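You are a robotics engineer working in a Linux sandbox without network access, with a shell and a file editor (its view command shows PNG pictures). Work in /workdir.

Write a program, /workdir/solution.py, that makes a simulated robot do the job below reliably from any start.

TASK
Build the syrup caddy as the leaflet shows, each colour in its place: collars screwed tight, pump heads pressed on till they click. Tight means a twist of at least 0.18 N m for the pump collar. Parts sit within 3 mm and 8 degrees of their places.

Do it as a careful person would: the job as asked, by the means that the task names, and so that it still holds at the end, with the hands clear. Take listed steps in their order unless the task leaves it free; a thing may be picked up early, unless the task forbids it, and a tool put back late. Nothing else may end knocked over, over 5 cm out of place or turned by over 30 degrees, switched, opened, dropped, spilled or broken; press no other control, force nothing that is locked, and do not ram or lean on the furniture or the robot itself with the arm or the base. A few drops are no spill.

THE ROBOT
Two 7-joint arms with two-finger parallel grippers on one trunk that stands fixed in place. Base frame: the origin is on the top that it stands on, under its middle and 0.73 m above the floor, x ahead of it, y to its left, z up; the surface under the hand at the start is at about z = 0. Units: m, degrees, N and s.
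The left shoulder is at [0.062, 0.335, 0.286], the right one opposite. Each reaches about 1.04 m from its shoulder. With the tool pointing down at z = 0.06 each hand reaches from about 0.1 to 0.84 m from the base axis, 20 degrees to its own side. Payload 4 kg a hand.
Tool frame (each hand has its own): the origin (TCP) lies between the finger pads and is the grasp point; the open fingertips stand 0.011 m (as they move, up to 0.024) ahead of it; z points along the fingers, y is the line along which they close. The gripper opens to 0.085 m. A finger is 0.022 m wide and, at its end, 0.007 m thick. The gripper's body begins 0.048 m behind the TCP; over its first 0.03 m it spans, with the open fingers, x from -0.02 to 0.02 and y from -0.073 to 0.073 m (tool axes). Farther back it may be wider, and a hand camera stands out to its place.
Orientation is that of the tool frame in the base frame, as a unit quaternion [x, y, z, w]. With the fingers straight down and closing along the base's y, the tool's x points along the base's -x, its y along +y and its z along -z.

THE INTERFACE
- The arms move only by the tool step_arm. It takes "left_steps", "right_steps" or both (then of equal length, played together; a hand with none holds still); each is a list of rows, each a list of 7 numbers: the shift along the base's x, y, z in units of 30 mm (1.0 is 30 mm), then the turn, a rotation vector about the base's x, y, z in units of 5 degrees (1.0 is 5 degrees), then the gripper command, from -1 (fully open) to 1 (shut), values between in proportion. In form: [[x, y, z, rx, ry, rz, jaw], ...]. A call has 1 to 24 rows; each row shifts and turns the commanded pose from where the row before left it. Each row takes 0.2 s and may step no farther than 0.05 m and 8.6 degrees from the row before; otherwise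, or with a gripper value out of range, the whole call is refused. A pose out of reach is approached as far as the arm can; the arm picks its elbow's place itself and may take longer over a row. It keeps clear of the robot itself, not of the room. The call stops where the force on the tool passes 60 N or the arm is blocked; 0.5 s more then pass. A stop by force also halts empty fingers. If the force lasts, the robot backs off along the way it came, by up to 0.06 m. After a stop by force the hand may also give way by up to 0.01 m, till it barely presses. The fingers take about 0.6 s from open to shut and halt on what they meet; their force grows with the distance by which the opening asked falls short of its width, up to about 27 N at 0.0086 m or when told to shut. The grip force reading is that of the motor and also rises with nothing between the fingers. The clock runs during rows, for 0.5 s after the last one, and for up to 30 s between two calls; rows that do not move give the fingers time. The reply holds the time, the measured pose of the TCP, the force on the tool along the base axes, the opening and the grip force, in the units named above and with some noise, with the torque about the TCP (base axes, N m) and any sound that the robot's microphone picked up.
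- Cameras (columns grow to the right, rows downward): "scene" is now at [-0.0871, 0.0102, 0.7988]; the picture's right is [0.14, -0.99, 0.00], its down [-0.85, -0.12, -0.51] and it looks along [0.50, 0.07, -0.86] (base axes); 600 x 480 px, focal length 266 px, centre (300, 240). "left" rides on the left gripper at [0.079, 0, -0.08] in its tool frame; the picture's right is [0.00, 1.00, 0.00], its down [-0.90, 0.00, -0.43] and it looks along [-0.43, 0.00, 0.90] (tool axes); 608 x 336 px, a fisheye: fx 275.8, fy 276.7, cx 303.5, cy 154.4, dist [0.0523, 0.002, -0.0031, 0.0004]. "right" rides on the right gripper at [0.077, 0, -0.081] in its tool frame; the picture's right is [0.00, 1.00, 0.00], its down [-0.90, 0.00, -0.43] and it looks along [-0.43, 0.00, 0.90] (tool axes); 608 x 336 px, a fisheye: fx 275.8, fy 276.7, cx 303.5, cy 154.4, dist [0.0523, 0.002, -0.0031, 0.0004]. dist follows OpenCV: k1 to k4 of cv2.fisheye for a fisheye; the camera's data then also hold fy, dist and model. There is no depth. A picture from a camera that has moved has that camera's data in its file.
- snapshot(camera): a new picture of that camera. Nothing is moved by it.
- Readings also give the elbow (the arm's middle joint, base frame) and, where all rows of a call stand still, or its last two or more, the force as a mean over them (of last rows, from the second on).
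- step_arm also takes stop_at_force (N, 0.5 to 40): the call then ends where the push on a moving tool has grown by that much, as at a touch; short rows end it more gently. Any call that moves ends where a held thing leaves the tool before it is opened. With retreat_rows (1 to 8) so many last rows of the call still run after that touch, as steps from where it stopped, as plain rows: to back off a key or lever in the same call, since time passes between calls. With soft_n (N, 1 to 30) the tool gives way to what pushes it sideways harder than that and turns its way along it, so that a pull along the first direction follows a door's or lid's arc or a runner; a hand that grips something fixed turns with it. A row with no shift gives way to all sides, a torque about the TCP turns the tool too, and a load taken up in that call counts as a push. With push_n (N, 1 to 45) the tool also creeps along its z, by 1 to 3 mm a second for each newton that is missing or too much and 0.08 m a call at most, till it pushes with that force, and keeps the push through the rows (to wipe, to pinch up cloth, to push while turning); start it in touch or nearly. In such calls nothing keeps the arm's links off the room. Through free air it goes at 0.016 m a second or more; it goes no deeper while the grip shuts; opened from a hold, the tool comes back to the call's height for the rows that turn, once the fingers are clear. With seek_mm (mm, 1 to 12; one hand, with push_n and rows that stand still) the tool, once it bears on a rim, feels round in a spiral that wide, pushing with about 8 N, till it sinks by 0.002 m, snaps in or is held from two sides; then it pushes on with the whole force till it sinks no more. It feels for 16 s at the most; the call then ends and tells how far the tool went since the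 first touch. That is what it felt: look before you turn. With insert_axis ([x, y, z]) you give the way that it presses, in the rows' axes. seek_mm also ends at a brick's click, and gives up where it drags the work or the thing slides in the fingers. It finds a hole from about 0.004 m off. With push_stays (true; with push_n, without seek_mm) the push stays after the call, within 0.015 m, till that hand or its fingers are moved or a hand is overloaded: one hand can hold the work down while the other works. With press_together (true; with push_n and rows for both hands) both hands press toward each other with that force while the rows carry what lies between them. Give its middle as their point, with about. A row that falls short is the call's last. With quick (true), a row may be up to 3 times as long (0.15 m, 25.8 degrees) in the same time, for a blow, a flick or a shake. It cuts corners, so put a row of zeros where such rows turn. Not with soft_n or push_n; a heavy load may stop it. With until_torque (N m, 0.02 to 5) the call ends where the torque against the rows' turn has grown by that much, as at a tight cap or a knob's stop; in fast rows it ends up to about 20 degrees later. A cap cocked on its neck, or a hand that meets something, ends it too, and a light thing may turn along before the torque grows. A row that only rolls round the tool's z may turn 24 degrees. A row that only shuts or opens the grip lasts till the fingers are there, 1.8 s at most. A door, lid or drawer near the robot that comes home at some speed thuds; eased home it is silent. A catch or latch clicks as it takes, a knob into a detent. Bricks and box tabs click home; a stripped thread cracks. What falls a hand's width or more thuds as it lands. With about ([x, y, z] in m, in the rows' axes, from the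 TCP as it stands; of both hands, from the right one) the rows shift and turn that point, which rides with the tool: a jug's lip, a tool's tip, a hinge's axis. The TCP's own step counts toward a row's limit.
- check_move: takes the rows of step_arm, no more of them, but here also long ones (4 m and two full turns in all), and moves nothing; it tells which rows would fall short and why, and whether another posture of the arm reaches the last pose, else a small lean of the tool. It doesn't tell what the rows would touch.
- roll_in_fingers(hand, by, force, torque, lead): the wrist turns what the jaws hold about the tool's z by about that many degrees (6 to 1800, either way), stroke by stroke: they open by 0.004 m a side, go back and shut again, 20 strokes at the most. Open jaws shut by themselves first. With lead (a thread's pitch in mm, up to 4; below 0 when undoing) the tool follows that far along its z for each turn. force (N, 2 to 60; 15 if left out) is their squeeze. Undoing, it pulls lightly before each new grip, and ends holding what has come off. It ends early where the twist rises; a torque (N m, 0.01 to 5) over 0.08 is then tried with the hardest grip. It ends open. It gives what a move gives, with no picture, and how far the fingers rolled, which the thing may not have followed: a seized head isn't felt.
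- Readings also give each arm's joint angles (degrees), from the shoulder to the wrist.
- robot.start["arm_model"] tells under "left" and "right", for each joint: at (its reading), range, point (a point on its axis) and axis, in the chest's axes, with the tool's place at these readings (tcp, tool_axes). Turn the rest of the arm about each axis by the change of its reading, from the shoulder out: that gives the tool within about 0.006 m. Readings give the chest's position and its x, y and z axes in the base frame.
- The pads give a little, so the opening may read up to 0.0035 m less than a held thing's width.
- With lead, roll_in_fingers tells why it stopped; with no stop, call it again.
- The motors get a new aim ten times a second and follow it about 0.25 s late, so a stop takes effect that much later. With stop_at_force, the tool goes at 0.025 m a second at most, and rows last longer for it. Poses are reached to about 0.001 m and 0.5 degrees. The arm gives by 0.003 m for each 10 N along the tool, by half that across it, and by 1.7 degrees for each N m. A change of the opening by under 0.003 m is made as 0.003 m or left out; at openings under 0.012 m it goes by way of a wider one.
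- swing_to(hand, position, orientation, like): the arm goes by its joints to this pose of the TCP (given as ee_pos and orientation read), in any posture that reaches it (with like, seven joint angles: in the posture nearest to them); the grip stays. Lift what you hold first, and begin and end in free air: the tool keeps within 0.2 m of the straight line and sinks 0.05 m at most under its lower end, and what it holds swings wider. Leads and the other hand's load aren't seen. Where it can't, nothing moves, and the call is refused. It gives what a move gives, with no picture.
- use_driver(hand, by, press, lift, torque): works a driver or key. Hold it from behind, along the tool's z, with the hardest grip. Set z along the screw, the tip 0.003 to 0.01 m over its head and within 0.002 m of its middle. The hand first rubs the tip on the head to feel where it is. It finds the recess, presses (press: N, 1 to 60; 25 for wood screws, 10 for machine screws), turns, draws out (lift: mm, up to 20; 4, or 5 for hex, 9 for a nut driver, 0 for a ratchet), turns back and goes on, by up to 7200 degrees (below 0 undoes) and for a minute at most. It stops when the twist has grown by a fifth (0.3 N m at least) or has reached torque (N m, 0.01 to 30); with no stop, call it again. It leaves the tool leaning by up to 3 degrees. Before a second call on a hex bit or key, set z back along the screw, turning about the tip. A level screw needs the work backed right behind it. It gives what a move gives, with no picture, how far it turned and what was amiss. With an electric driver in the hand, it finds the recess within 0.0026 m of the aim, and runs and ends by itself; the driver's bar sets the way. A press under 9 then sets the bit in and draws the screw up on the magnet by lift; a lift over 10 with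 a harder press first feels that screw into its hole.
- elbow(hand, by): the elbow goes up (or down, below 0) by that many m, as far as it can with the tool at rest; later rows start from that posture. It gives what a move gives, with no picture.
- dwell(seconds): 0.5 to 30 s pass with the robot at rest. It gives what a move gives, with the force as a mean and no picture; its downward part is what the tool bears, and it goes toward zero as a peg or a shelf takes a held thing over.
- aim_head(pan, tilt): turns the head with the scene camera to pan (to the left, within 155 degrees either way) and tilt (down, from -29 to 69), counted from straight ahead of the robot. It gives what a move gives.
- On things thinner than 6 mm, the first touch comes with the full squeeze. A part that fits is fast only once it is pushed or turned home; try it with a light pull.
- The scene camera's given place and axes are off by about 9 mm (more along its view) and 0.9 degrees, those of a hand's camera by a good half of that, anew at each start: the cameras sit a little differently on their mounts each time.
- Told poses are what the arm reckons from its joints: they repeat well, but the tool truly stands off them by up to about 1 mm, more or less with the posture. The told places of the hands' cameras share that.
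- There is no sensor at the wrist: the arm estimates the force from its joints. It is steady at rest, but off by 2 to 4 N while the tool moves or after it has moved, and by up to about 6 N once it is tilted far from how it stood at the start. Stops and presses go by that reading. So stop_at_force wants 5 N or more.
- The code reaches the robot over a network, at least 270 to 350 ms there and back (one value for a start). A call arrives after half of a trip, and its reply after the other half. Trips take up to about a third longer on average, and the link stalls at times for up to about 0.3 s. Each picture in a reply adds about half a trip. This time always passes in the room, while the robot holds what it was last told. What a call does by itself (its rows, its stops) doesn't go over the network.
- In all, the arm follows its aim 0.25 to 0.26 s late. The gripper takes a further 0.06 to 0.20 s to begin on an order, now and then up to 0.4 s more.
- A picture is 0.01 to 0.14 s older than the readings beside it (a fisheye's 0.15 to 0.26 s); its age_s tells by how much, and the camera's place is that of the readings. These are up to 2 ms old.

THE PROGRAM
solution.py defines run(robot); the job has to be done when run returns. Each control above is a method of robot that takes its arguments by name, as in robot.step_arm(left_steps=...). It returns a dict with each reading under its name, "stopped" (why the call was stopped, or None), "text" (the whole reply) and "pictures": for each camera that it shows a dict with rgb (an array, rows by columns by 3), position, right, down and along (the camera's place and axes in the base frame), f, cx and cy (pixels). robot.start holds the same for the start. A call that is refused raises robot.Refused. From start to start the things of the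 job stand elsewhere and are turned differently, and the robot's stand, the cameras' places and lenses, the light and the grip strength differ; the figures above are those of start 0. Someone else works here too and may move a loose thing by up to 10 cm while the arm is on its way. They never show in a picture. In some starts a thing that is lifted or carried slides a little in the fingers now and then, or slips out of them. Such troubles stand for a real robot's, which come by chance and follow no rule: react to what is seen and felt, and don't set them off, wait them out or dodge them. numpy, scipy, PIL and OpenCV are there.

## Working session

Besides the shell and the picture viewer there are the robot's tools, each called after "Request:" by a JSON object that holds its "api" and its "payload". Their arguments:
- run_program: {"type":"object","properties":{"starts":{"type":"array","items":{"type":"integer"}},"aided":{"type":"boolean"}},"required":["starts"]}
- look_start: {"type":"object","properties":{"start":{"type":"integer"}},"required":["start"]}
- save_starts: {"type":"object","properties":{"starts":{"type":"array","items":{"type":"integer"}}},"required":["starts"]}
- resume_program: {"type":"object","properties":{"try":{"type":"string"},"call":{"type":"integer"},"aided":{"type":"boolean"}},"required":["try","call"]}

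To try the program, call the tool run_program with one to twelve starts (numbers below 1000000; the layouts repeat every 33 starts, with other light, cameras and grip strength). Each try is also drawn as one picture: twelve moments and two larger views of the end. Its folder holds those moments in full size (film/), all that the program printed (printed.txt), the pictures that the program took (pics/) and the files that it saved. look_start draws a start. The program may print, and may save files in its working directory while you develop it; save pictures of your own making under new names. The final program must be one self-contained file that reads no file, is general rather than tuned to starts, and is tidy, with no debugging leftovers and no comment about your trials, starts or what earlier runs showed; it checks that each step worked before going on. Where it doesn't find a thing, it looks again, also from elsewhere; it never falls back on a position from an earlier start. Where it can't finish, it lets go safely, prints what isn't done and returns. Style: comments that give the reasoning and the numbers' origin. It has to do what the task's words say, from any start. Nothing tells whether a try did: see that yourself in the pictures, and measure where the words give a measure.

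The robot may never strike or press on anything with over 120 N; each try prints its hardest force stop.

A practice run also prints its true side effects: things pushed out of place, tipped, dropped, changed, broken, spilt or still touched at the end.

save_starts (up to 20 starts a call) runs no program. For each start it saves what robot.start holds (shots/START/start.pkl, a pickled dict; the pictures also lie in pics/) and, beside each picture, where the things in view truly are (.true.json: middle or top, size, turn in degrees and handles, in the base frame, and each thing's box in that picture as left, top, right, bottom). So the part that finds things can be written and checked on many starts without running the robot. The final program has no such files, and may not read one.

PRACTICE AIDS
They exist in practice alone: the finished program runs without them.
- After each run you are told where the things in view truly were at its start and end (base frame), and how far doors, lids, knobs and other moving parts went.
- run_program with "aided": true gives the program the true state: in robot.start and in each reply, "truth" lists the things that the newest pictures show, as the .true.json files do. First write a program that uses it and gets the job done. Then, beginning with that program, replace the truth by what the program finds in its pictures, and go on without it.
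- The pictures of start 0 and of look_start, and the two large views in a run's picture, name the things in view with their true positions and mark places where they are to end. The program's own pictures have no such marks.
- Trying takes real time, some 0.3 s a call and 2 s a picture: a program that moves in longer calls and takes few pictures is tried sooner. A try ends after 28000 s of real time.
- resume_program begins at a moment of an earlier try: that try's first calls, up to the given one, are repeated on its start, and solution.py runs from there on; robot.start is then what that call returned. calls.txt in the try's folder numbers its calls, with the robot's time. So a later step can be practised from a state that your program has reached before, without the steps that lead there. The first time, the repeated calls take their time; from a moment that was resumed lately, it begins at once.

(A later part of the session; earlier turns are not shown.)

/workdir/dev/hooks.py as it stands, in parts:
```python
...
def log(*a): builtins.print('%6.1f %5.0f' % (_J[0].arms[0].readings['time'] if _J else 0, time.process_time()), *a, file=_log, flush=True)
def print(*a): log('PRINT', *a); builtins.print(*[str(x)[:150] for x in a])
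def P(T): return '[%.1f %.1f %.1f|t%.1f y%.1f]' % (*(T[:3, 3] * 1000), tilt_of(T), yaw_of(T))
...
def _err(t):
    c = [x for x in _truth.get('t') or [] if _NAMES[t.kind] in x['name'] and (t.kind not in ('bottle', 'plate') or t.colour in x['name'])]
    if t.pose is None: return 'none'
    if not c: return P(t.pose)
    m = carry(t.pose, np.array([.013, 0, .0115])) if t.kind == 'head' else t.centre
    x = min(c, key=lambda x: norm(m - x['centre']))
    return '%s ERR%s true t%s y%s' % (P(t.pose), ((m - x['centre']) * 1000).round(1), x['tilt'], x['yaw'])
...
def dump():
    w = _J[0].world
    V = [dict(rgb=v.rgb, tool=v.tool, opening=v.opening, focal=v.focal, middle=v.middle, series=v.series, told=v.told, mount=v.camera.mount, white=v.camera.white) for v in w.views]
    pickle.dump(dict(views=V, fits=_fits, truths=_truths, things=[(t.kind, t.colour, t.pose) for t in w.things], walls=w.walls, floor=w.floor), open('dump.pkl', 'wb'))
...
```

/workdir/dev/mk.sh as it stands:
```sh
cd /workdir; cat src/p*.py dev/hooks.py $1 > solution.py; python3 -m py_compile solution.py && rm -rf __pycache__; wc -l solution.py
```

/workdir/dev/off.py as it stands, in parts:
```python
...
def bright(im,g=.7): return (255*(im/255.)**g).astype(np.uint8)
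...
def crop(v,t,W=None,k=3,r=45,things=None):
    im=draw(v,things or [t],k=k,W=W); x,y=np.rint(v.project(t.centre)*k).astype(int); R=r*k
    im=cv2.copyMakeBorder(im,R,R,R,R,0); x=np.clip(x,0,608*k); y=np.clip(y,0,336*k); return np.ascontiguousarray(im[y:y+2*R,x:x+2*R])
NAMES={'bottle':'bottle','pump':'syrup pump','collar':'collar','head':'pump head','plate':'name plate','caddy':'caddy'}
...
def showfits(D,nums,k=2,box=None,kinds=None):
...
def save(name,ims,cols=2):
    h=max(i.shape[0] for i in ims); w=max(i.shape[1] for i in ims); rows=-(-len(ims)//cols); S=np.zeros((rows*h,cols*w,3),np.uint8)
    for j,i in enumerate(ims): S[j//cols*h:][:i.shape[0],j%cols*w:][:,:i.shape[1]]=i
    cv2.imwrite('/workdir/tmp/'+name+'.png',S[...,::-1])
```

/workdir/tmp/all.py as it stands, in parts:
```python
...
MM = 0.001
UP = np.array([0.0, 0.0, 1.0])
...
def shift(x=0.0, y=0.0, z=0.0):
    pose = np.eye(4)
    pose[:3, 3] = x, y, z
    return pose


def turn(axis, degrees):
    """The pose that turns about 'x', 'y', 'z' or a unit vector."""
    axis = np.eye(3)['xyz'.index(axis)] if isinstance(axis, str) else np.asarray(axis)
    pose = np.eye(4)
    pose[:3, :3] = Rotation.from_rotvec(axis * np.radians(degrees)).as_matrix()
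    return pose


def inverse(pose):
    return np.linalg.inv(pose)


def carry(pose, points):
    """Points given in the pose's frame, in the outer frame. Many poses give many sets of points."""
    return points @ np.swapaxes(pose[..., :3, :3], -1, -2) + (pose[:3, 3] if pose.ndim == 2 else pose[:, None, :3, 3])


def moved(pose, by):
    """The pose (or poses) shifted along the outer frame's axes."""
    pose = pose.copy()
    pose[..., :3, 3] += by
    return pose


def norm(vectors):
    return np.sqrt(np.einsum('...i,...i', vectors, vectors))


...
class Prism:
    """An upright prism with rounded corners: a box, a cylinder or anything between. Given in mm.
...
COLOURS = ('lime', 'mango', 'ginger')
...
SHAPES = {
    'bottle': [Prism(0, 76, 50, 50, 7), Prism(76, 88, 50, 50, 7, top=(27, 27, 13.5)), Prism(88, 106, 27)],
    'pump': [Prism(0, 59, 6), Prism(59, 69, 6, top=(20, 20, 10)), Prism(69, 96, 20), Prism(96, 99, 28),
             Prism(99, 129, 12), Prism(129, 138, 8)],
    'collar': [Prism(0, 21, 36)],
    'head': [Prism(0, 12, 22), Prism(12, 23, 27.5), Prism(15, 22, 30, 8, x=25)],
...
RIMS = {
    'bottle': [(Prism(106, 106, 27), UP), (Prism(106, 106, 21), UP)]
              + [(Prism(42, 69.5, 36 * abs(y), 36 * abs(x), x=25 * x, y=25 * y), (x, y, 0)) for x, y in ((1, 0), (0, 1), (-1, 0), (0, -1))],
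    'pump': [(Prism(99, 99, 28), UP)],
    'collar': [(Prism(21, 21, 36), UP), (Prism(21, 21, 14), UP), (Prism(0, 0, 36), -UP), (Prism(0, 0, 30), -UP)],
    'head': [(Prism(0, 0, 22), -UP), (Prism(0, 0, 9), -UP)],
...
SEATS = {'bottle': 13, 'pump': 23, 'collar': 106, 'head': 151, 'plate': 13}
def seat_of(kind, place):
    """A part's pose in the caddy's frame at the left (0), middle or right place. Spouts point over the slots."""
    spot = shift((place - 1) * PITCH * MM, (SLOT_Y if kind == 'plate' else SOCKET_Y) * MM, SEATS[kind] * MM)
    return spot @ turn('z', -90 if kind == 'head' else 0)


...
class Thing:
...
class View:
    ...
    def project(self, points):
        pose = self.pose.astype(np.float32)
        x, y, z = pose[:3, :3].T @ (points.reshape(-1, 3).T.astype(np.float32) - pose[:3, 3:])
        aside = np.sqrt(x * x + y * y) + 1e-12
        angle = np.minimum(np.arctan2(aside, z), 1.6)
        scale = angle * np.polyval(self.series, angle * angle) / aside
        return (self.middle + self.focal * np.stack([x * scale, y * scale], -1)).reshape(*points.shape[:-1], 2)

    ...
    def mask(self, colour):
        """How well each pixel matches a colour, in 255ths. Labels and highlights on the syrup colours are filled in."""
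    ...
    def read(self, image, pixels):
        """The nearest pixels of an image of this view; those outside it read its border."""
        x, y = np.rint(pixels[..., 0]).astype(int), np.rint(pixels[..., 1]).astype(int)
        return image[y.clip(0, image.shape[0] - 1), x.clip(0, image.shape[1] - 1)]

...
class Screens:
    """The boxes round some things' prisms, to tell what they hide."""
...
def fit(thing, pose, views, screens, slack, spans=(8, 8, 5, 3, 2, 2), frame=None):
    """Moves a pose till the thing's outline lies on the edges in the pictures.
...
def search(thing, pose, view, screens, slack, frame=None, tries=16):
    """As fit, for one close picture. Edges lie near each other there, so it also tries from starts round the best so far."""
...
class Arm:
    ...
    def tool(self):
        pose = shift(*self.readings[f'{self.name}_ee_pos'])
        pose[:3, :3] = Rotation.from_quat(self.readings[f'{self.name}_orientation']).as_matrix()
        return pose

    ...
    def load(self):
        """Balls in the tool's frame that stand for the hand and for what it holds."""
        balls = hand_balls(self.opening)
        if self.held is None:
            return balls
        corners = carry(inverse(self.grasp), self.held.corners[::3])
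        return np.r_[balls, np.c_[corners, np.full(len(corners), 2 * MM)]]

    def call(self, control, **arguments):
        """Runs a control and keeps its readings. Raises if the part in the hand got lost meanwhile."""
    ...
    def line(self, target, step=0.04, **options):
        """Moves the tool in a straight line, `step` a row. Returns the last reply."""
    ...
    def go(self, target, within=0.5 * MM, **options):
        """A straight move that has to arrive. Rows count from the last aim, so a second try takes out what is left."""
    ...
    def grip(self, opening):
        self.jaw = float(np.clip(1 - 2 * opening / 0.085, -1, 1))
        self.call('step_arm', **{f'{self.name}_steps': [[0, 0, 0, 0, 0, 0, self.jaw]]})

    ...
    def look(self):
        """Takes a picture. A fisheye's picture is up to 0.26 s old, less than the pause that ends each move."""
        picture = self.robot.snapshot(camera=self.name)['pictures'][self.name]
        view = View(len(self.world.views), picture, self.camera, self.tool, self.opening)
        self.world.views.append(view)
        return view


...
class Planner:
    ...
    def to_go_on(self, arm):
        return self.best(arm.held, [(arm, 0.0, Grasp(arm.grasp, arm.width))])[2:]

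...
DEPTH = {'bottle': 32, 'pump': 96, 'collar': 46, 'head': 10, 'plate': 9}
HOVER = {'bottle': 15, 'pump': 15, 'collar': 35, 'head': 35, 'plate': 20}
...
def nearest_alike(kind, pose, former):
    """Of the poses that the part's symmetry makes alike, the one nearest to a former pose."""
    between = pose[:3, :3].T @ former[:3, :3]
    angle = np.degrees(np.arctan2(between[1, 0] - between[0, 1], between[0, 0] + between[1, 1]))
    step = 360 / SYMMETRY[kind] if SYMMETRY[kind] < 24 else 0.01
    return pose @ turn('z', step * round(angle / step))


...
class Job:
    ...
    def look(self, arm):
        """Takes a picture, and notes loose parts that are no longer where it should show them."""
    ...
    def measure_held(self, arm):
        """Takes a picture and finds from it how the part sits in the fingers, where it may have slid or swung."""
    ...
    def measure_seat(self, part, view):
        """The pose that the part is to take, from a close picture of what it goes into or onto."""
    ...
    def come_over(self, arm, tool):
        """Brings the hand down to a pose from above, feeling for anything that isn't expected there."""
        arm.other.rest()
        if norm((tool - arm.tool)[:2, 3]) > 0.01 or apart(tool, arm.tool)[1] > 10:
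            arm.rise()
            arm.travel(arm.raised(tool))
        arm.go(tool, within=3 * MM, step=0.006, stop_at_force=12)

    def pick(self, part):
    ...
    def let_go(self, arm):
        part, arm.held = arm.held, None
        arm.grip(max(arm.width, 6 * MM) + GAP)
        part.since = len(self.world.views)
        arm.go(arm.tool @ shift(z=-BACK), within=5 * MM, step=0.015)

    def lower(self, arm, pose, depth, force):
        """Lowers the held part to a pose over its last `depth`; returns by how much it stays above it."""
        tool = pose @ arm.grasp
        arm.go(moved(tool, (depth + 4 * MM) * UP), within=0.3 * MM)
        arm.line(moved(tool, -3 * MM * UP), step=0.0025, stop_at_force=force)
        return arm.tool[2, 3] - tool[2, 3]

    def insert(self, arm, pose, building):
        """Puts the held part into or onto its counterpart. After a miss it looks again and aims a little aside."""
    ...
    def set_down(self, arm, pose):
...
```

```bash
cd /workdir; sed -n '287,291p' runs/011_start2/calls.txt; cat > dev/x1.py <<'E'

def _restore_old(robot, run):
    S = pickle.load(open('/workdir/shots/2/start.pkl', 'rb'))
    class R:
        start = {**S, **robot.start}; Refused = robot.Refused
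        def __getattr__(s, a): return getattr(robot, a)
    job = Job(R()); w = job.world
    job.arms[0].call('dwell', seconds=0.5)
    D = pickle.load(open(f'/workdir/runs/{run}/dump.pkl', 'rb'))
    w.walls, w.floor = D['walls'], D['floor']; w.bumps = ndimage.grey_dilation(w.floor, 3)
    for arm, d in zip(job.arms, (D['views'][0], D['views'][9])): arm.camera.mount, arm.camera.white = d['mount'], d['white']; arm.jaw = 1 - 2 * arm.opening / .085
    for k, c, p in D['things']:
        if k == 'leaflet': w.leaflet = Thing('leaflet', pose=p, shape=[Prism(0, 300, 420, 8, y=4)]); w.things.append(w.leaflet)
        if k in SHAPES:
            t = Thing(k, c, p); t.sure = True; w.things.append(t)
            if k == 'caddy': w.caddy = t
            if k in SEATS:
                job.parts.append(t)
                if k in ('head', 'plate'): t.seat = seat_of(k, COLOURS.index(c))
                else: t.built = True; t.seat = seat_of(k, int(round((inverse(w.caddy.pose) @ p)[0, 3] / .088)) + 1)
                if k == 'head' and c == 'lime': t.pose = shift(.2663, -.4645, 0) @ turn('z', 94.3)
    return job

def T(reply): log('TEXT', reply['text'][:420].replace('\n', ' | '))
def seek(arm, push, mm=4):
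    r = arm.call('step_arm', **{arm.name + '_steps': [[0, 0, 0, 0, 0, 0, arm.jaw]] * 2}, push_n=push, seek_mm=mm, insert_axis=[0, 0, -1]); T(r); return r

def _run(robot):
    job = _restore_old(robot, '011_start2'); w = job.world
    for kind, offs in (('head', OFFS[:3]), ('plate', OFFS[3:])):
      for colour, off in zip(COLOURS, offs):
        try:
            part = next(p for p in job.parts if p.kind == kind and p.colour == colour)
            for _ in range(3):
                arm = job.pick(part)
                way, pose = job.planner.to_go_on(arm)
                if way == 'build': break
                job.set_down(arm, pose)
            depth = DEPTH[kind] * MM
            job.come_over(arm, moved(pose @ arm.grasp, (depth + HOVER[kind] * MM) * UP))
            view = job.measure_held(arm)
            pose = nearest_alike(kind, job.measure_seat(part, view), pose)
            aim = moved(pose, np.r_[off, 0] * MM)
            job.lower(arm, moved(aim, (3 if kind == 'head' else 0) * MM * UP), depth, 6)
            log('GOAL', P(pose @ arm.grasp), 'off', off)
            seek(arm, PUSH if kind == 'head' else 8)
            arm.look()
            job.let_go(arm); part.pose, part.built = pose, True
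            arm.look(); log('RESULT', _err(part))
            if kind == 'head':
                arm.grip(0)
                top = arm.tool.copy(); top[:3, 3] = carry(pose, np.array([0, 0, .023])) - top[:3, 2] * .024
                arm.go(moved(top, .012 * UP))
                T(arm.line(moved(top, -.012 * UP), step=.002, stop_at_force=30))
                arm.go(moved(top, .04 * UP), within=.01)
                arm.look(); log('RESULT2', _err(part))
        except Trouble as e: log('TROUBLE', e)
E
cat dev/x1.py > tmp/x.py; echo "OFFS=[(0,0),(2,0),(0,-3.5),(0,0),(2.5,0),(0,3)]; PUSH=20" >> tmp/x.py; sh dev/mk.sh tmp/x.py
```

```text
287 902.1 s roll_in_fingers
288 903.7 s step_arm
289 904.1 s snapshot
290 906.5 s step_arm
291 907.6 s step_arm
1791 solution.py
```

Request:
{"api": "resume_program", "payload": {"try": "011_start2", "call": 288, "aided": true}}

```text
start 2: the program ran to its end; ended at 1140 s after 108 calls; force stops 0; side effects: sp plate0 is still touched; picture: runs/012_start2/film.png
truly, at the start (base frame, m): syrup caddy middle [0.38, -0.05, 0.023], turned -90.0 degrees; lime pump bottle middle [0.389, 0.392, 0.053], turned -154.0 degrees; syrup pump middle [0.298, -0.261, 0.078], turned -86.0 degrees; lime name plate middle [0.392, -0.374, 0.027], turned -86.0 degrees; mango pump bottle middle [0.619, 0.272, 0.053], turned -91.0 degrees; syrup pump middle [0.384, -0.255, 0.078], turned -86.0 degrees; mango name plate middle [0.478, -0.368, 0.027], turned -86.0 degrees; ginger pump bottle middle [0.486, 0.076, 0.053], turned -13.0 degrees; syrup pump middle [0.47, -0.249, 0.078], turned -86.0 degrees; ginger name plate middle [0.307, -0.38, 0.027], turned -86.0 degrees; pump collar middle [0.269, 0.04, 0.011], turned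 62.0 degrees; pump head middle [0.265, -0.449, 0.012], turned -174.0 degrees; pump collar middle [0.366, 0.144, 0.02], turned -149.0 degrees; pump head middle [0.562, -0.349, 0.012], turned 170.0 degrees; pump collar middle [0.42, 0.307, 0.02], turned 16.0 degrees; pump head middle [0.387, -0.312, 0.021], turned -86.0 degrees
truly, at the end (base frame, m): syrup caddy middle [0.38, -0.05, 0.023], turned -90.0 degrees; lime pump bottle middle [0.396, 0.038, 0.066], turned 180.0 degrees; syrup pump middle [0.397, -0.138, 0.092], turned -50.0 degrees; lime name plate middle [0.393, -0.375, 0.22], turned -86.0 degrees; mango pump bottle middle [0.396, -0.05, 0.066], turned 180.0 degrees; syrup pump middle [0.396, -0.05, 0.092], turned -51.0 degrees; mango name plate middle [0.478, -0.368, 0.027], turned -86.0 degrees; ginger pump bottle middle [0.396, -0.138, 0.066], turned -90.0 degrees; syrup pump middle [0.397, 0.038, 0.092], turned -68.0 degrees; ginger name plate middle [0.307, -0.38, 0.027], turned -86.0 degrees; pump collar middle [0.396, -0.138, 0.116], turned 159.0 degrees; pump head middle [0.198, 0.033, 0.01], turned -100.0 degrees; pump collar middle [0.396, -0.05, 0.116], turned -122.0 degrees; pump head middle [0.117, -0.117, 0.01], turned -32.0 degrees; pump collar middle [0.396, 0.038, 0.116], turned -30.0 degrees; pump head middle [0.318, -0.226, 0.021], turned -32.0 degrees
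```

```bash
cd /workdir; W=260 dev/L 012_start2 0 1200 '^[0-9]+ +[0-9]+ (sw) |  fit |search' | grep -v "swing_to" | sed -n '1,200p' | grep -E "TEXT|TROUBLE|RESULT|GOAL|= |seek|!|sf: 6|Trace|Error" | head -60
```

```text
905 = to_pick (lime head) -> (right G(0, 15, 30) build [395.6 36.0 150.1|t0.2 y179.8]) 
920 = confirm (lime head v0) -> True [264.5 -460.1 -2.7|t1.9 y98.2] ERR[-2.1  2.  -3.4] true t0 y-174.0
934 = measure_held (right) -> v1 [263.0 -458.5 187.4|t2.0 y93.3] ERR[-2.3  3.4 -3.1] true t0 y-174.0 inhand [2.1 -0.2 31.5|t166.3 y-144.5]
934 = to_go_on (right) -> (build [395.6 36.0 150.1|t0.2 y179.8]) 
939 = measure_held (right) -> v2 [396.4 34.3 196.8|t16.8 y176.9] ERR[-0.1 -0.5  0.2] true t2 y-88.0 inhand [1.1 1.8 30.1|t176.1 y-143.4]
939 = measure_seat (lime head v2) -> [396.6 35.3 150.1|t0.2 y179.7] caddy [379.9 -52.6 -0.7|t0.2 y-90.3] ERR[-0.2 -2.6 -1.2] true t0 y-90.0
946 21 st r {7, sf: 6} [394.9 34.5 190.5|t176.0 y36.5] F [-0.5, 2.1, 3.5] w 0.0275 stopped in row 6 (right hand): the force on the tool changed by as much as was asked; the commanded pose now lies on the row's line, as far along as the tool got
946 = lower (right [396.6 35.3 153.1|t0.2 y179.7] 0.01 6) -> 0.007366 
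946 GOAL [394.5 34.2 180.1|t176.2 y36.2] off (0, 0)
963 22 st r {2, 'push_n': 20, 'seek_mm': 4, 'insert_axis': [0, 0, -1]} [395.4 34.5 190.3|t176.2 y36.7] F [-0.9, 1.4, 10.4] w 0.0275 
963 TEXT time: 963.4 | left_ee_pos: [0.33, 0.3099, 0.4003] | left_orientation: [1.0, 0.002, -0.001, -0.001] | left_contact_force: [2.1, -0.3, -1.2] | left_mean force: [2.12, -0.32, -1.23] | left_ft_torque: [-0.07, 0.35, 0.05] | left_grip_width: 0.0499 | left_g
967 RESULT [396.6 35.3 150.1|t0.2 y179.7] ERR[185.6   2.4 151.6] true t76 y-100.0
975 TEXT time: 975.7 | left_ee_pos: [0.33, 0.3099, 0.4002] | left_orientation: [1.0, 0.002, -0.001, -0.001] | left_contact_force: [2.2, -0.4, -1.2] | left_ft_torque: [-0.09, 0.38, 0.03] | left_grip_width: 0.0499 | left_gripper_force: 0.0 | left_joint angles: [
976 RESULT2 [396.6 35.3 150.1|t0.2 y179.7] ERR[185.6   2.4 151.6] true t76 y-100.0
976 = to_pick (mango head) -> (right G(0, 0, 30) build [395.5 -52.2 150.4|t0.2 y179.7]) 
990 = confirm (mango head v6) -> True [559.7 -362.8 0.9|t0.1 y81.5] ERR[-0.4 -1.   0.4] true t0 y170.0
1004 = measure_held (right) -> v7 [558.3 -359.4 196.9|t10.0 y74.4] ERR[ 0.6 -0.9 -1. ] true t0 y169.0 inhand [-4.1 -0.1 34.2|t170.1 y-143.3]
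1004 = to_go_on (right) -> (build [395.5 -52.2 150.4|t0.2 y179.7]) 
1010 = measure_held (right) -> v8 [396.4 -53.3 197.1|t4.7 y178.8] ERR[ 1.4 -0.7  2.6] true t10 y-86.0 inhand [-4.3 1.2 32.2|t165.6 y-142.0]
1010 = measure_seat (mango head v8) -> [396.0 -51.8 150.3|t0.2 y179.9] caddy [380.0 -52.0 -0.7|t0.2 y-90.1] ERR[-0.  -1.9 -1.2] true t0 y-90.0
1016 53 st r {7, sf: 6} [393.9 -52.3 193.7|t165.6 y37.6] F [-0.4, 0.6, 2.2] w 0.0275 stopped in row 5 (right hand): the force on the tool changed by as much as was asked; the commanded pose now lies on the row's line, as far along as the tool got
1016 = lower (right [398.0 -51.8 153.3|t0.2 y179.9] 0.01 6) -> 0.008122 
1016 GOAL [391.8 -52.4 182.6|t165.6 y37.4] off (2, 0)
1033 54 st r {2, 'push_n': 20, 'seek_mm': 4, 'insert_axis': [0, 0, -1]} [394.0 -52.4 193.5|t165.3 y38.3] F [-0.5, -0.6, 8.6] w 0.0275 
1033 TEXT time: 1033.6 | left_ee_pos: [0.33, 0.3099, 0.4003] | left_orientation: [1.0, 0.002, -0.001, -0.001] | left_contact_force: [2.3, -0.4, -1.2] | left_mean force: [2.22, -0.37, -1.15] | left_ft_torque: [-0.07, 0.38, 0.04] | left_grip_width: 0.0499 | left
1037 RESULT [396.0 -51.8 150.3|t0.2 y179.9] ERR[185.  -84.8 151.8] true t76 y-100.0
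1045 TEXT time: 1045.7 | left_ee_pos: [0.33, 0.3099, 0.4002] | left_orientation: [1.0, 0.002, -0.001, -0.001] | left_contact_force: [2.2, -0.3, -1.3] | left_ft_torque: [-0.09, 0.38, 0.07] | left_grip_width: 0.0499 | left_gripper_force: 0.0 | left_joint angles:
1047 RESULT2 [396.0 -51.8 150.3|t0.2 y179.9] ERR[185.  -84.8 151.8] true t76 y-100.0
1047 = to_pick (ginger head) -> (right G(1, 0, 330) build [395.5 -139.5 150.6|t0.2 y179.9]) 
1057 = confirm (ginger head v12) -> True [400.1 -312.3 9.2|t0.1 y-176.9] ERR[ 0.2 -1.  -0.2] true t0 y-86.0
1072 = measure_held (right) -> v13 [397.5 -311.7 198.3|t9.0 y-173.2] ERR[-0.6 -1.  -0.6] true t0 y-86.0 inhand [-1.7 0.8 39.8|t171.0 y146.1]
1072 = to_go_on (right) -> (build [395.5 -139.5 150.6|t0.2 y179.9]) 
1077 = measure_held (right) -> v14 [395.7 -139.6 193.1|t9.5 y179.2] ERR[-1.7 -0.4 -5.3] true t10 y-93.0 inhand [-2.0 0.8 42.6|t179.2 y147.2]
1077 = measure_seat (ginger head v14) -> [396.1 -138.9 150.6|t0.2 y-179.8] caddy [379.8 -50.6 -0.7|t0.2 y-89.8] ERR[-0.2 -0.5 -1.2] true t0 y-90.0
1084 85 st r {7, sf: 6} [397.6 -142.7 198.9|t179.3 y-32.6] F [-0.5, 2.0, 4.3] w 0.0275 stopped in row 7 (right hand): the force on the tool changed by as much as was asked; the commanded pose now lies on the row's line, as far along as the tool got
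1084 = lower (right [396.1 -142.4 153.6|t0.2 y-179.8] 0.01 6) -> 0.0026 
1084 GOAL [397.6 -139.6 193.3|t179.2 y-32.6] off (0, -3.5)
1101 86 st r {2, 'push_n': 20, 'seek_mm': 4, 'insert_axis': [0, 0, -1]} [397.9 -143.0 198.8|t178.8 y-31.7] F [-0.9, 2.3, 8.4] w 0.0275 
1101 TEXT time: 1101.8 | left_ee_pos: [0.33, 0.3099, 0.4002] | left_orientation: [1.0, 0.002, -0.001, -0.001] | left_contact_force: [2.2, -0.4, -1.0] | left_mean force: [2.2, -0.41, -1.15] | left_ft_torque: [-0.09, 0.37, 0.04] | left_grip_width: 0.0499 | left_
1105 RESULT [396.1 -138.9 150.6|t0.2 y-179.8] ERR[ 65.   87.1 141.1] true t180 y-32.0
1114 TEXT time: 1114.1 | left_ee_pos: [0.33, 0.3099, 0.4002] | left_orientation: [1.0, 0.002, -0.001, -0.001] | left_contact_force: [2.1, -0.3, -1.1] | left_ft_torque: [-0.09, 0.37, 0.04] | left_grip_width: 0.0499 | left_gripper_force: 0.1 | left_joint angles:
1115 RESULT2 [396.1 -138.9 150.6|t0.2 y-179.8] ERR[ 65.   87.1 141.1] true t180 y-32.0
1115 = to_pick (lime plate) -> (right G(0, 25, 90) build [339.5 37.3 11.9|t0.2 y-89.8]) 
1128 = confirm (lime plate v18) -> True [392.0 -375.6 9.2|t0.1 y93.7] ERR[-1.  -1.6  0.2] true t0 y-86.0
1139 = measure_held (right) -> v19 [393.9 -375.7 204.0|t5.7 y95.0] ERR[ 2.7 -0.4  1.9] true t0 y-86.0 inhand [10.5 0.3 33.6|t160.9 y-91.4]
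1139 ! to_go_on (right) no way was found to get the lime plate to its place
1139 TROUBLE no way was found to get the lime plate to its place
1139 ! to_pick (mango plate) no way was found to get the mango plate to its place
1139 TROUBLE no way was found to get the mango plate to its place
1139 ! to_pick (ginger plate) no way was found to get the ginger plate to its place
1139 TROUBLE no way was found to get the ginger plate to its place
```

```bash
cd /workdir; rm -f tmp/*.png; cat > tmp/a.py <<'E'
import sys; sys.path.insert(0,'/workdir/dev')
from off import *
D=load('012_start2')
save('a',showfits(D,[1,2,3,8,14,15],k=3,box=(210,110,410,290),kinds=['head','pump']),3)
for n in (0,1,2,3,8,14,15):
    print(n,[x for x in D['truths'][n] if 'head' in x['name'] and x['centre'][2]>.1])
E
OMP_NUM_THREADS=1 python3 tmp/a.py | cut -c1-400
```

```text
0 []
1 [{'name': 'pump head', 'centre': [0.265, -0.449, 0.202], 'size': [0.028, 0.054, 0.023], 'yaw': -174.0, 'tilt': 0, 'foot_top_z': [0.19, 0.213]}]
2 [{'name': 'pump head', 'centre': [0.386, 0.038, 0.21], 'size': [0.028, 0.054, 0.023], 'yaw': -88.0, 'tilt': 2, 'foot_top_z': [0.197, 0.222]}]
3 [{'name': 'pump head', 'centre': [0.385, 0.037, 0.171], 'size': [0.028, 0.054, 0.023], 'yaw': -84.0, 'tilt': 18, 'foot_top_z': [0.151, 0.191]}]
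8 [{'name': 'pump head', 'centre': [0.383, -0.052, 0.207], 'size': [0.028, 0.054, 0.023], 'yaw': -86.0, 'tilt': 10, 'foot_top_z': [0.191, 0.224]}]
14 [{'name': 'pump head', 'centre': [0.383, -0.138, 0.208], 'size': [0.028, 0.054, 0.023], 'yaw': -93.0, 'tilt': 10, 'foot_top_z': [0.191, 0.224]}]
15 [{'name': 'pump head', 'centre': [0.386, -0.142, 0.172], 'size': [0.028, 0.054, 0.023], 'yaw': -90.0, 'tilt': 1, 'foot_top_z': [0.16, 0.184]}]
```

View /workdir/tmp/a.png

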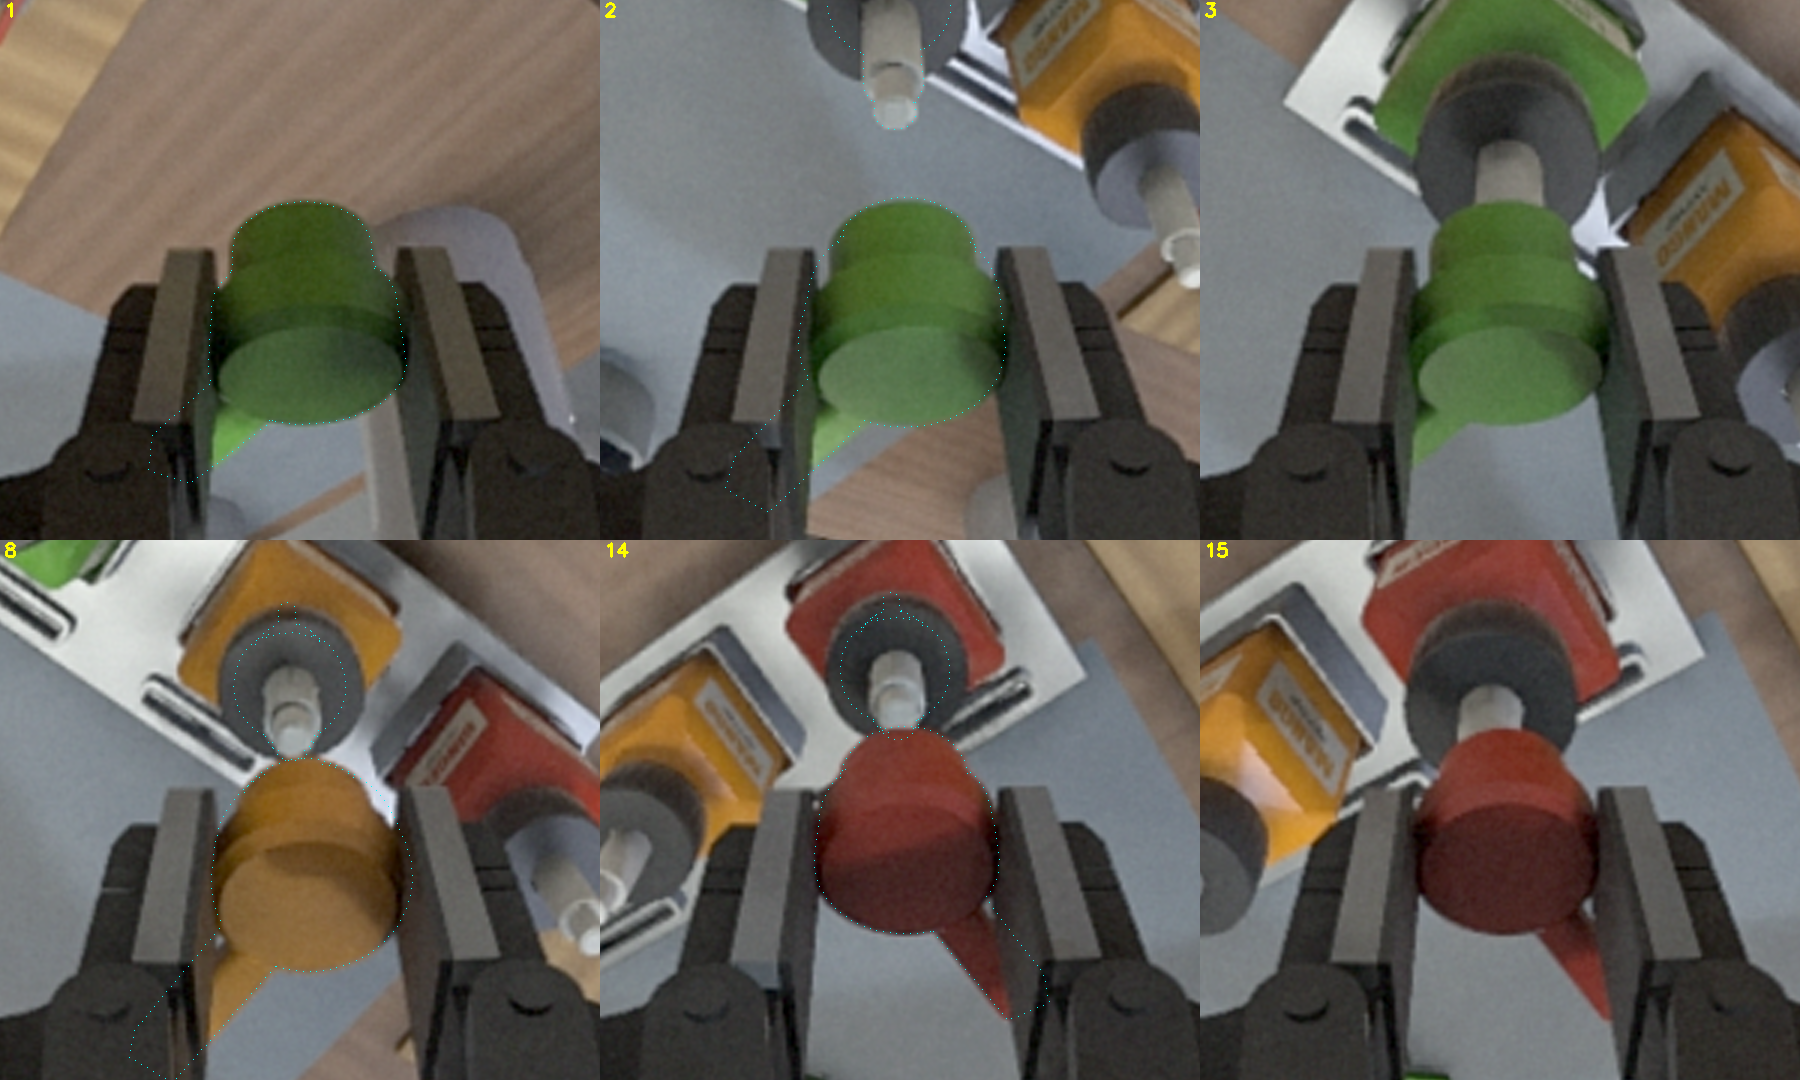

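```bash
cd /workdir; cat > dev/slides.py <<'E'
"""true in-hand motion between consecutive held views: python3 dev/slides.py run..."""
import sys,re; sys.path.insert(0,'/workdir/dev')
from off import *
for run in sys.argv[1:]:
    D=pickle.load(open(f'/workdir/runs/{run}/dump.pkl','rb')); last=None; out=[]; kind=None
    for line in open(f'/workdir/runs/{run}/log.txt'):
        m=re.search(r'= to_pick \((\w+) (\w+)\)',line)
        if m: kind=m[2]; last=None
        m=re.search(r'= measure_held \((\w+)[^)]*\) -> v(\d+)',line)
        if not m: continue
        n=int(m[2]); T=D['views'][n]['tool']
        c=[x for x in D['truths'][n] or [] if NAMES[kind] in x['name']]
        if not c: continue
        x=min(c,key=lambda x:norm(T[:3,3]-x['centre'])); p=carry(inverse(T),np.array(x['centre']))*1000
        if last and last[0]==m[1]: out.append('%s%d:%s'%(kind[:2],n,np.rint(p-last[1]).astype(int).tolist()))
        last=(m[1],p)
    print(run,' '.join(out).replace(', ',','))
E
OMP_NUM_THREADS=1 python3 dev/slides.py 011_start0 011_start2 011_start20 012_start2; ls runs; cat > tmp/a.py <<'E'
import sys; sys.path.insert(0,'/workdir/dev')
from off import *
D=load('012_start2'); ims=[]
for n in (1,7,13):
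    v=D['V'][n]; im=v.rgb[160:270,255:365]; im=cv2.resize(bright(im,.6),None,fx=5,fy=5,interpolation=cv2.INTER_CUBIC); ims.append(im)
save('a',ims,3)
E
rm -f tmp/*.png; OMP_NUM_THREADS=1 python3 tmp/a.py
```

```text
011_start0 bo59:[0,0,0] bo69:[1,0,0] bo70:[1,0,1] bo74:[0,1,0] bo78:[0,0,0] pu82:[0,1,0]
011_start2 bo23:[0,0,0] bo24:[-1,0,0] bo28:[0,0,0] bo32:[0,0,0] pu36:[-1,0,0] pu40:[0,-1,1] pu44:[-1,0,-1] co48:[1,0,-1] co49:[0,0,0] co54:[0,1,0] co59:[1,0,0] he64:[-1,0,0] he65:[-1,0,-5] he66:[0,-1,-7] he67:[0,-1,1]
011_start20 bo20:[1,0,-1] bo24:[0,0,0] bo25:[0,0,0] bo29:[0,0,0] pu33:[-2,1,0] pu34:[0,-1,0] pu35:[0,1,0] pu36:[0,0,0] pu40:[0,0,-1] pu41:[0,0,0] pu42:[0,0,0] pu43:[1,0,0] pu44:[0,0,0] pu45:[0,0,0]
012_start2 he2:[0,0,0] he8:[1,0,1] he14:[0,0,0]
003_start1
004_start0
005_start0
006_start0
007_start0
008_start1
008_start20
008_start29
008_start4
009_start0
009_start11
009_start12
009_start13
009_start15
009_start2
009_start24
009_start27
009_start30
009_start5
009_start6
009_start8
010_start0
011_start0
011_start2
011_start20
011_start3
012_start2
```

View /workdir/tmp/a.png

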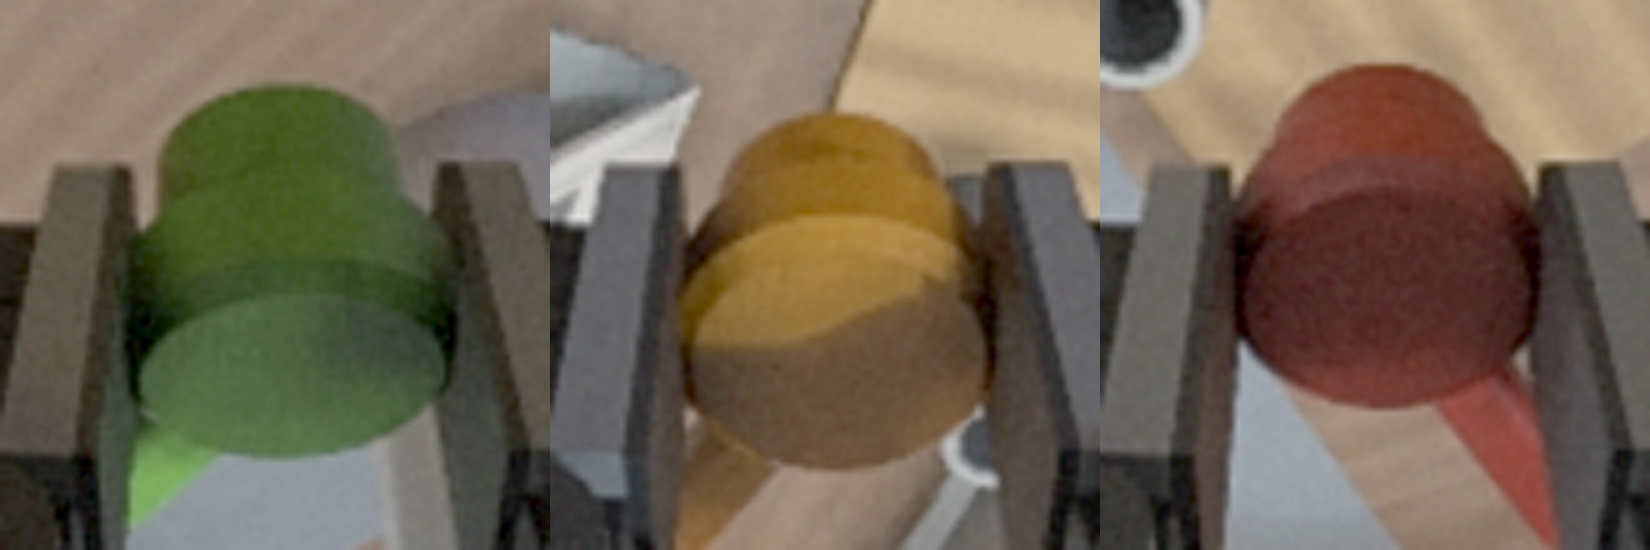

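```bash
cd /workdir; cat > tmp/hm.py <<'E'
import sys,re; sys.path.insert(0,'/workdir/dev')
from off import *
data=[]
for run,nums in (('012_start2',(0,1,2,6,7,12,13)),('011_start2',(62,63,64))):
    D=load(run)
    for n in nums:
        v=D['V'][n]
        for x in D['truths'][n]:
            if 'head' in x['name'] and x['tilt']<=2 and norm(np.array(x['centre'])-v.eye)<.2:
                pose=shift(*x['centre'])@turn('z',x['yaw']-90)@shift(-.013,0,-.0115)
                px=v.project(carry(pose,np.array([0,0,.015]))[None])
                col=max(COLOURS,key=lambda c:v.read(v.mask(c),px)[0])
                p,s=fit(Thing('head',col),pose,[v],Screens([]),(3,3,1,.3,.3,1),(12,8,5,3,2))
                data.append((v,col,p)); print(run,n,col,round(s,2),((p-pose)[:3,3]*1000).round(1),round(norm(pose[:3,3]-v.eye),3))
def model(q):
    SHAPES['head']=[Prism(0,q['h1'],q['sk']),Prism(q['h1'],q['h2'],q['cap']),Prism(q['h2'],q['h3'],q['cap'],top=(q['top'],q['top'],q['top']/2)),Prism(q['s0'],q['s1'],q['sl']-10,q['sw'],x=(q['sl']+10)/2)]
    RIMS['head']=[(Prism(q['h3'],q['h3'],q['top']),UP)]
def score(q):
    model(q); return np.mean([fit(Thing('head',c),p,[v],Screens([]),(1.5,1.5,.7,.2,.2,1),(3,2,2))[1] for v,c,p in data])
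q=dict(h1=12,sk=22,cap=28,h2=20,h3=23,top=24,s0=15,s1=22,sl=40,sw=8)
best=score(q); print(best)
for step in (1,1,.5,.5):
    for k in q:
        for d in (step,-step):
            while True:
                r=dict(q); r[k]+=d; s=score(r)
                if s>best+.001: q,best=r,s
                else: break
    print(q,round(best,3))
model(q); ims=[]
for v,c,p in data[:12]:
    t=Thing('head',c,fit(Thing('head',c),p,[v],Screens([]),(1.5,1.5,.7,.2,.2,1),(3,2,2))[0]); ims.append(crop(v,t,k=3,r=65))
save('a',ims,4)
E
rm -f tmp/*.png; OMP_NUM_THREADS=1 python3 tmp/hm.py
```

```text
012_start2 0 lime 0.55 [-0.1 -0.1 -0.1] 0.174
012_start2 1 lime 0.46 [ 0.5  0.6 -0.3] 0.126
012_start2 2 lime 0.41 [ 0.1 -1.2 -0. ] 0.125
012_start2 6 mango 0.67 [-0.2 -0.7 -0.1] 0.175
012_start2 7 mango 0.44 [-0.2 -0.8 -0.1] 0.133
012_start2 12 ginger 0.66 [-0.  -1.  -0.2] 0.181
012_start2 13 ginger 0.53 [-0.8 -0.4 -0. ] 0.137
011_start2 62 lime 0.56 [ 0.  -0.1 -0.1] 0.174
011_start2 63 lime 0.41 [ 0.6  0.4 -0.2] 0.13
011_start2 64 lime 0.39 [ 0.1 -0.5 -0. ] 0.13
0.5862077258343898
{'h1': 13, 'sk': 21, 'cap': 28, 'h2': 21, 'h3': 23, 'top': 24, 's0': 16, 's1': 20, 'sl': 40, 'sw': 7} 0.688
{'h1': 13, 'sk': 21, 'cap': 28, 'h2': 21, 'h3': 23, 'top': 24, 's0': 15, 's1': 20, 'sl': 40, 'sw': 7} 0.692
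{'h1': 13.5, 'sk': 21, 'cap': 28, 'h2': 21, 'h3': 23, 'top': 24.5, 's0': 14.5, 's1': 20, 'sl': 39.5, 'sw': 7} 0.704
{'h1': 13.0, 'sk': 21.5, 'cap': 28, 'h2': 21, 'h3': 23, 'top': 24.5, 's0': 14.5, 's1': 20, 'sl': 40.0, 'sw': 7} 0.713
```

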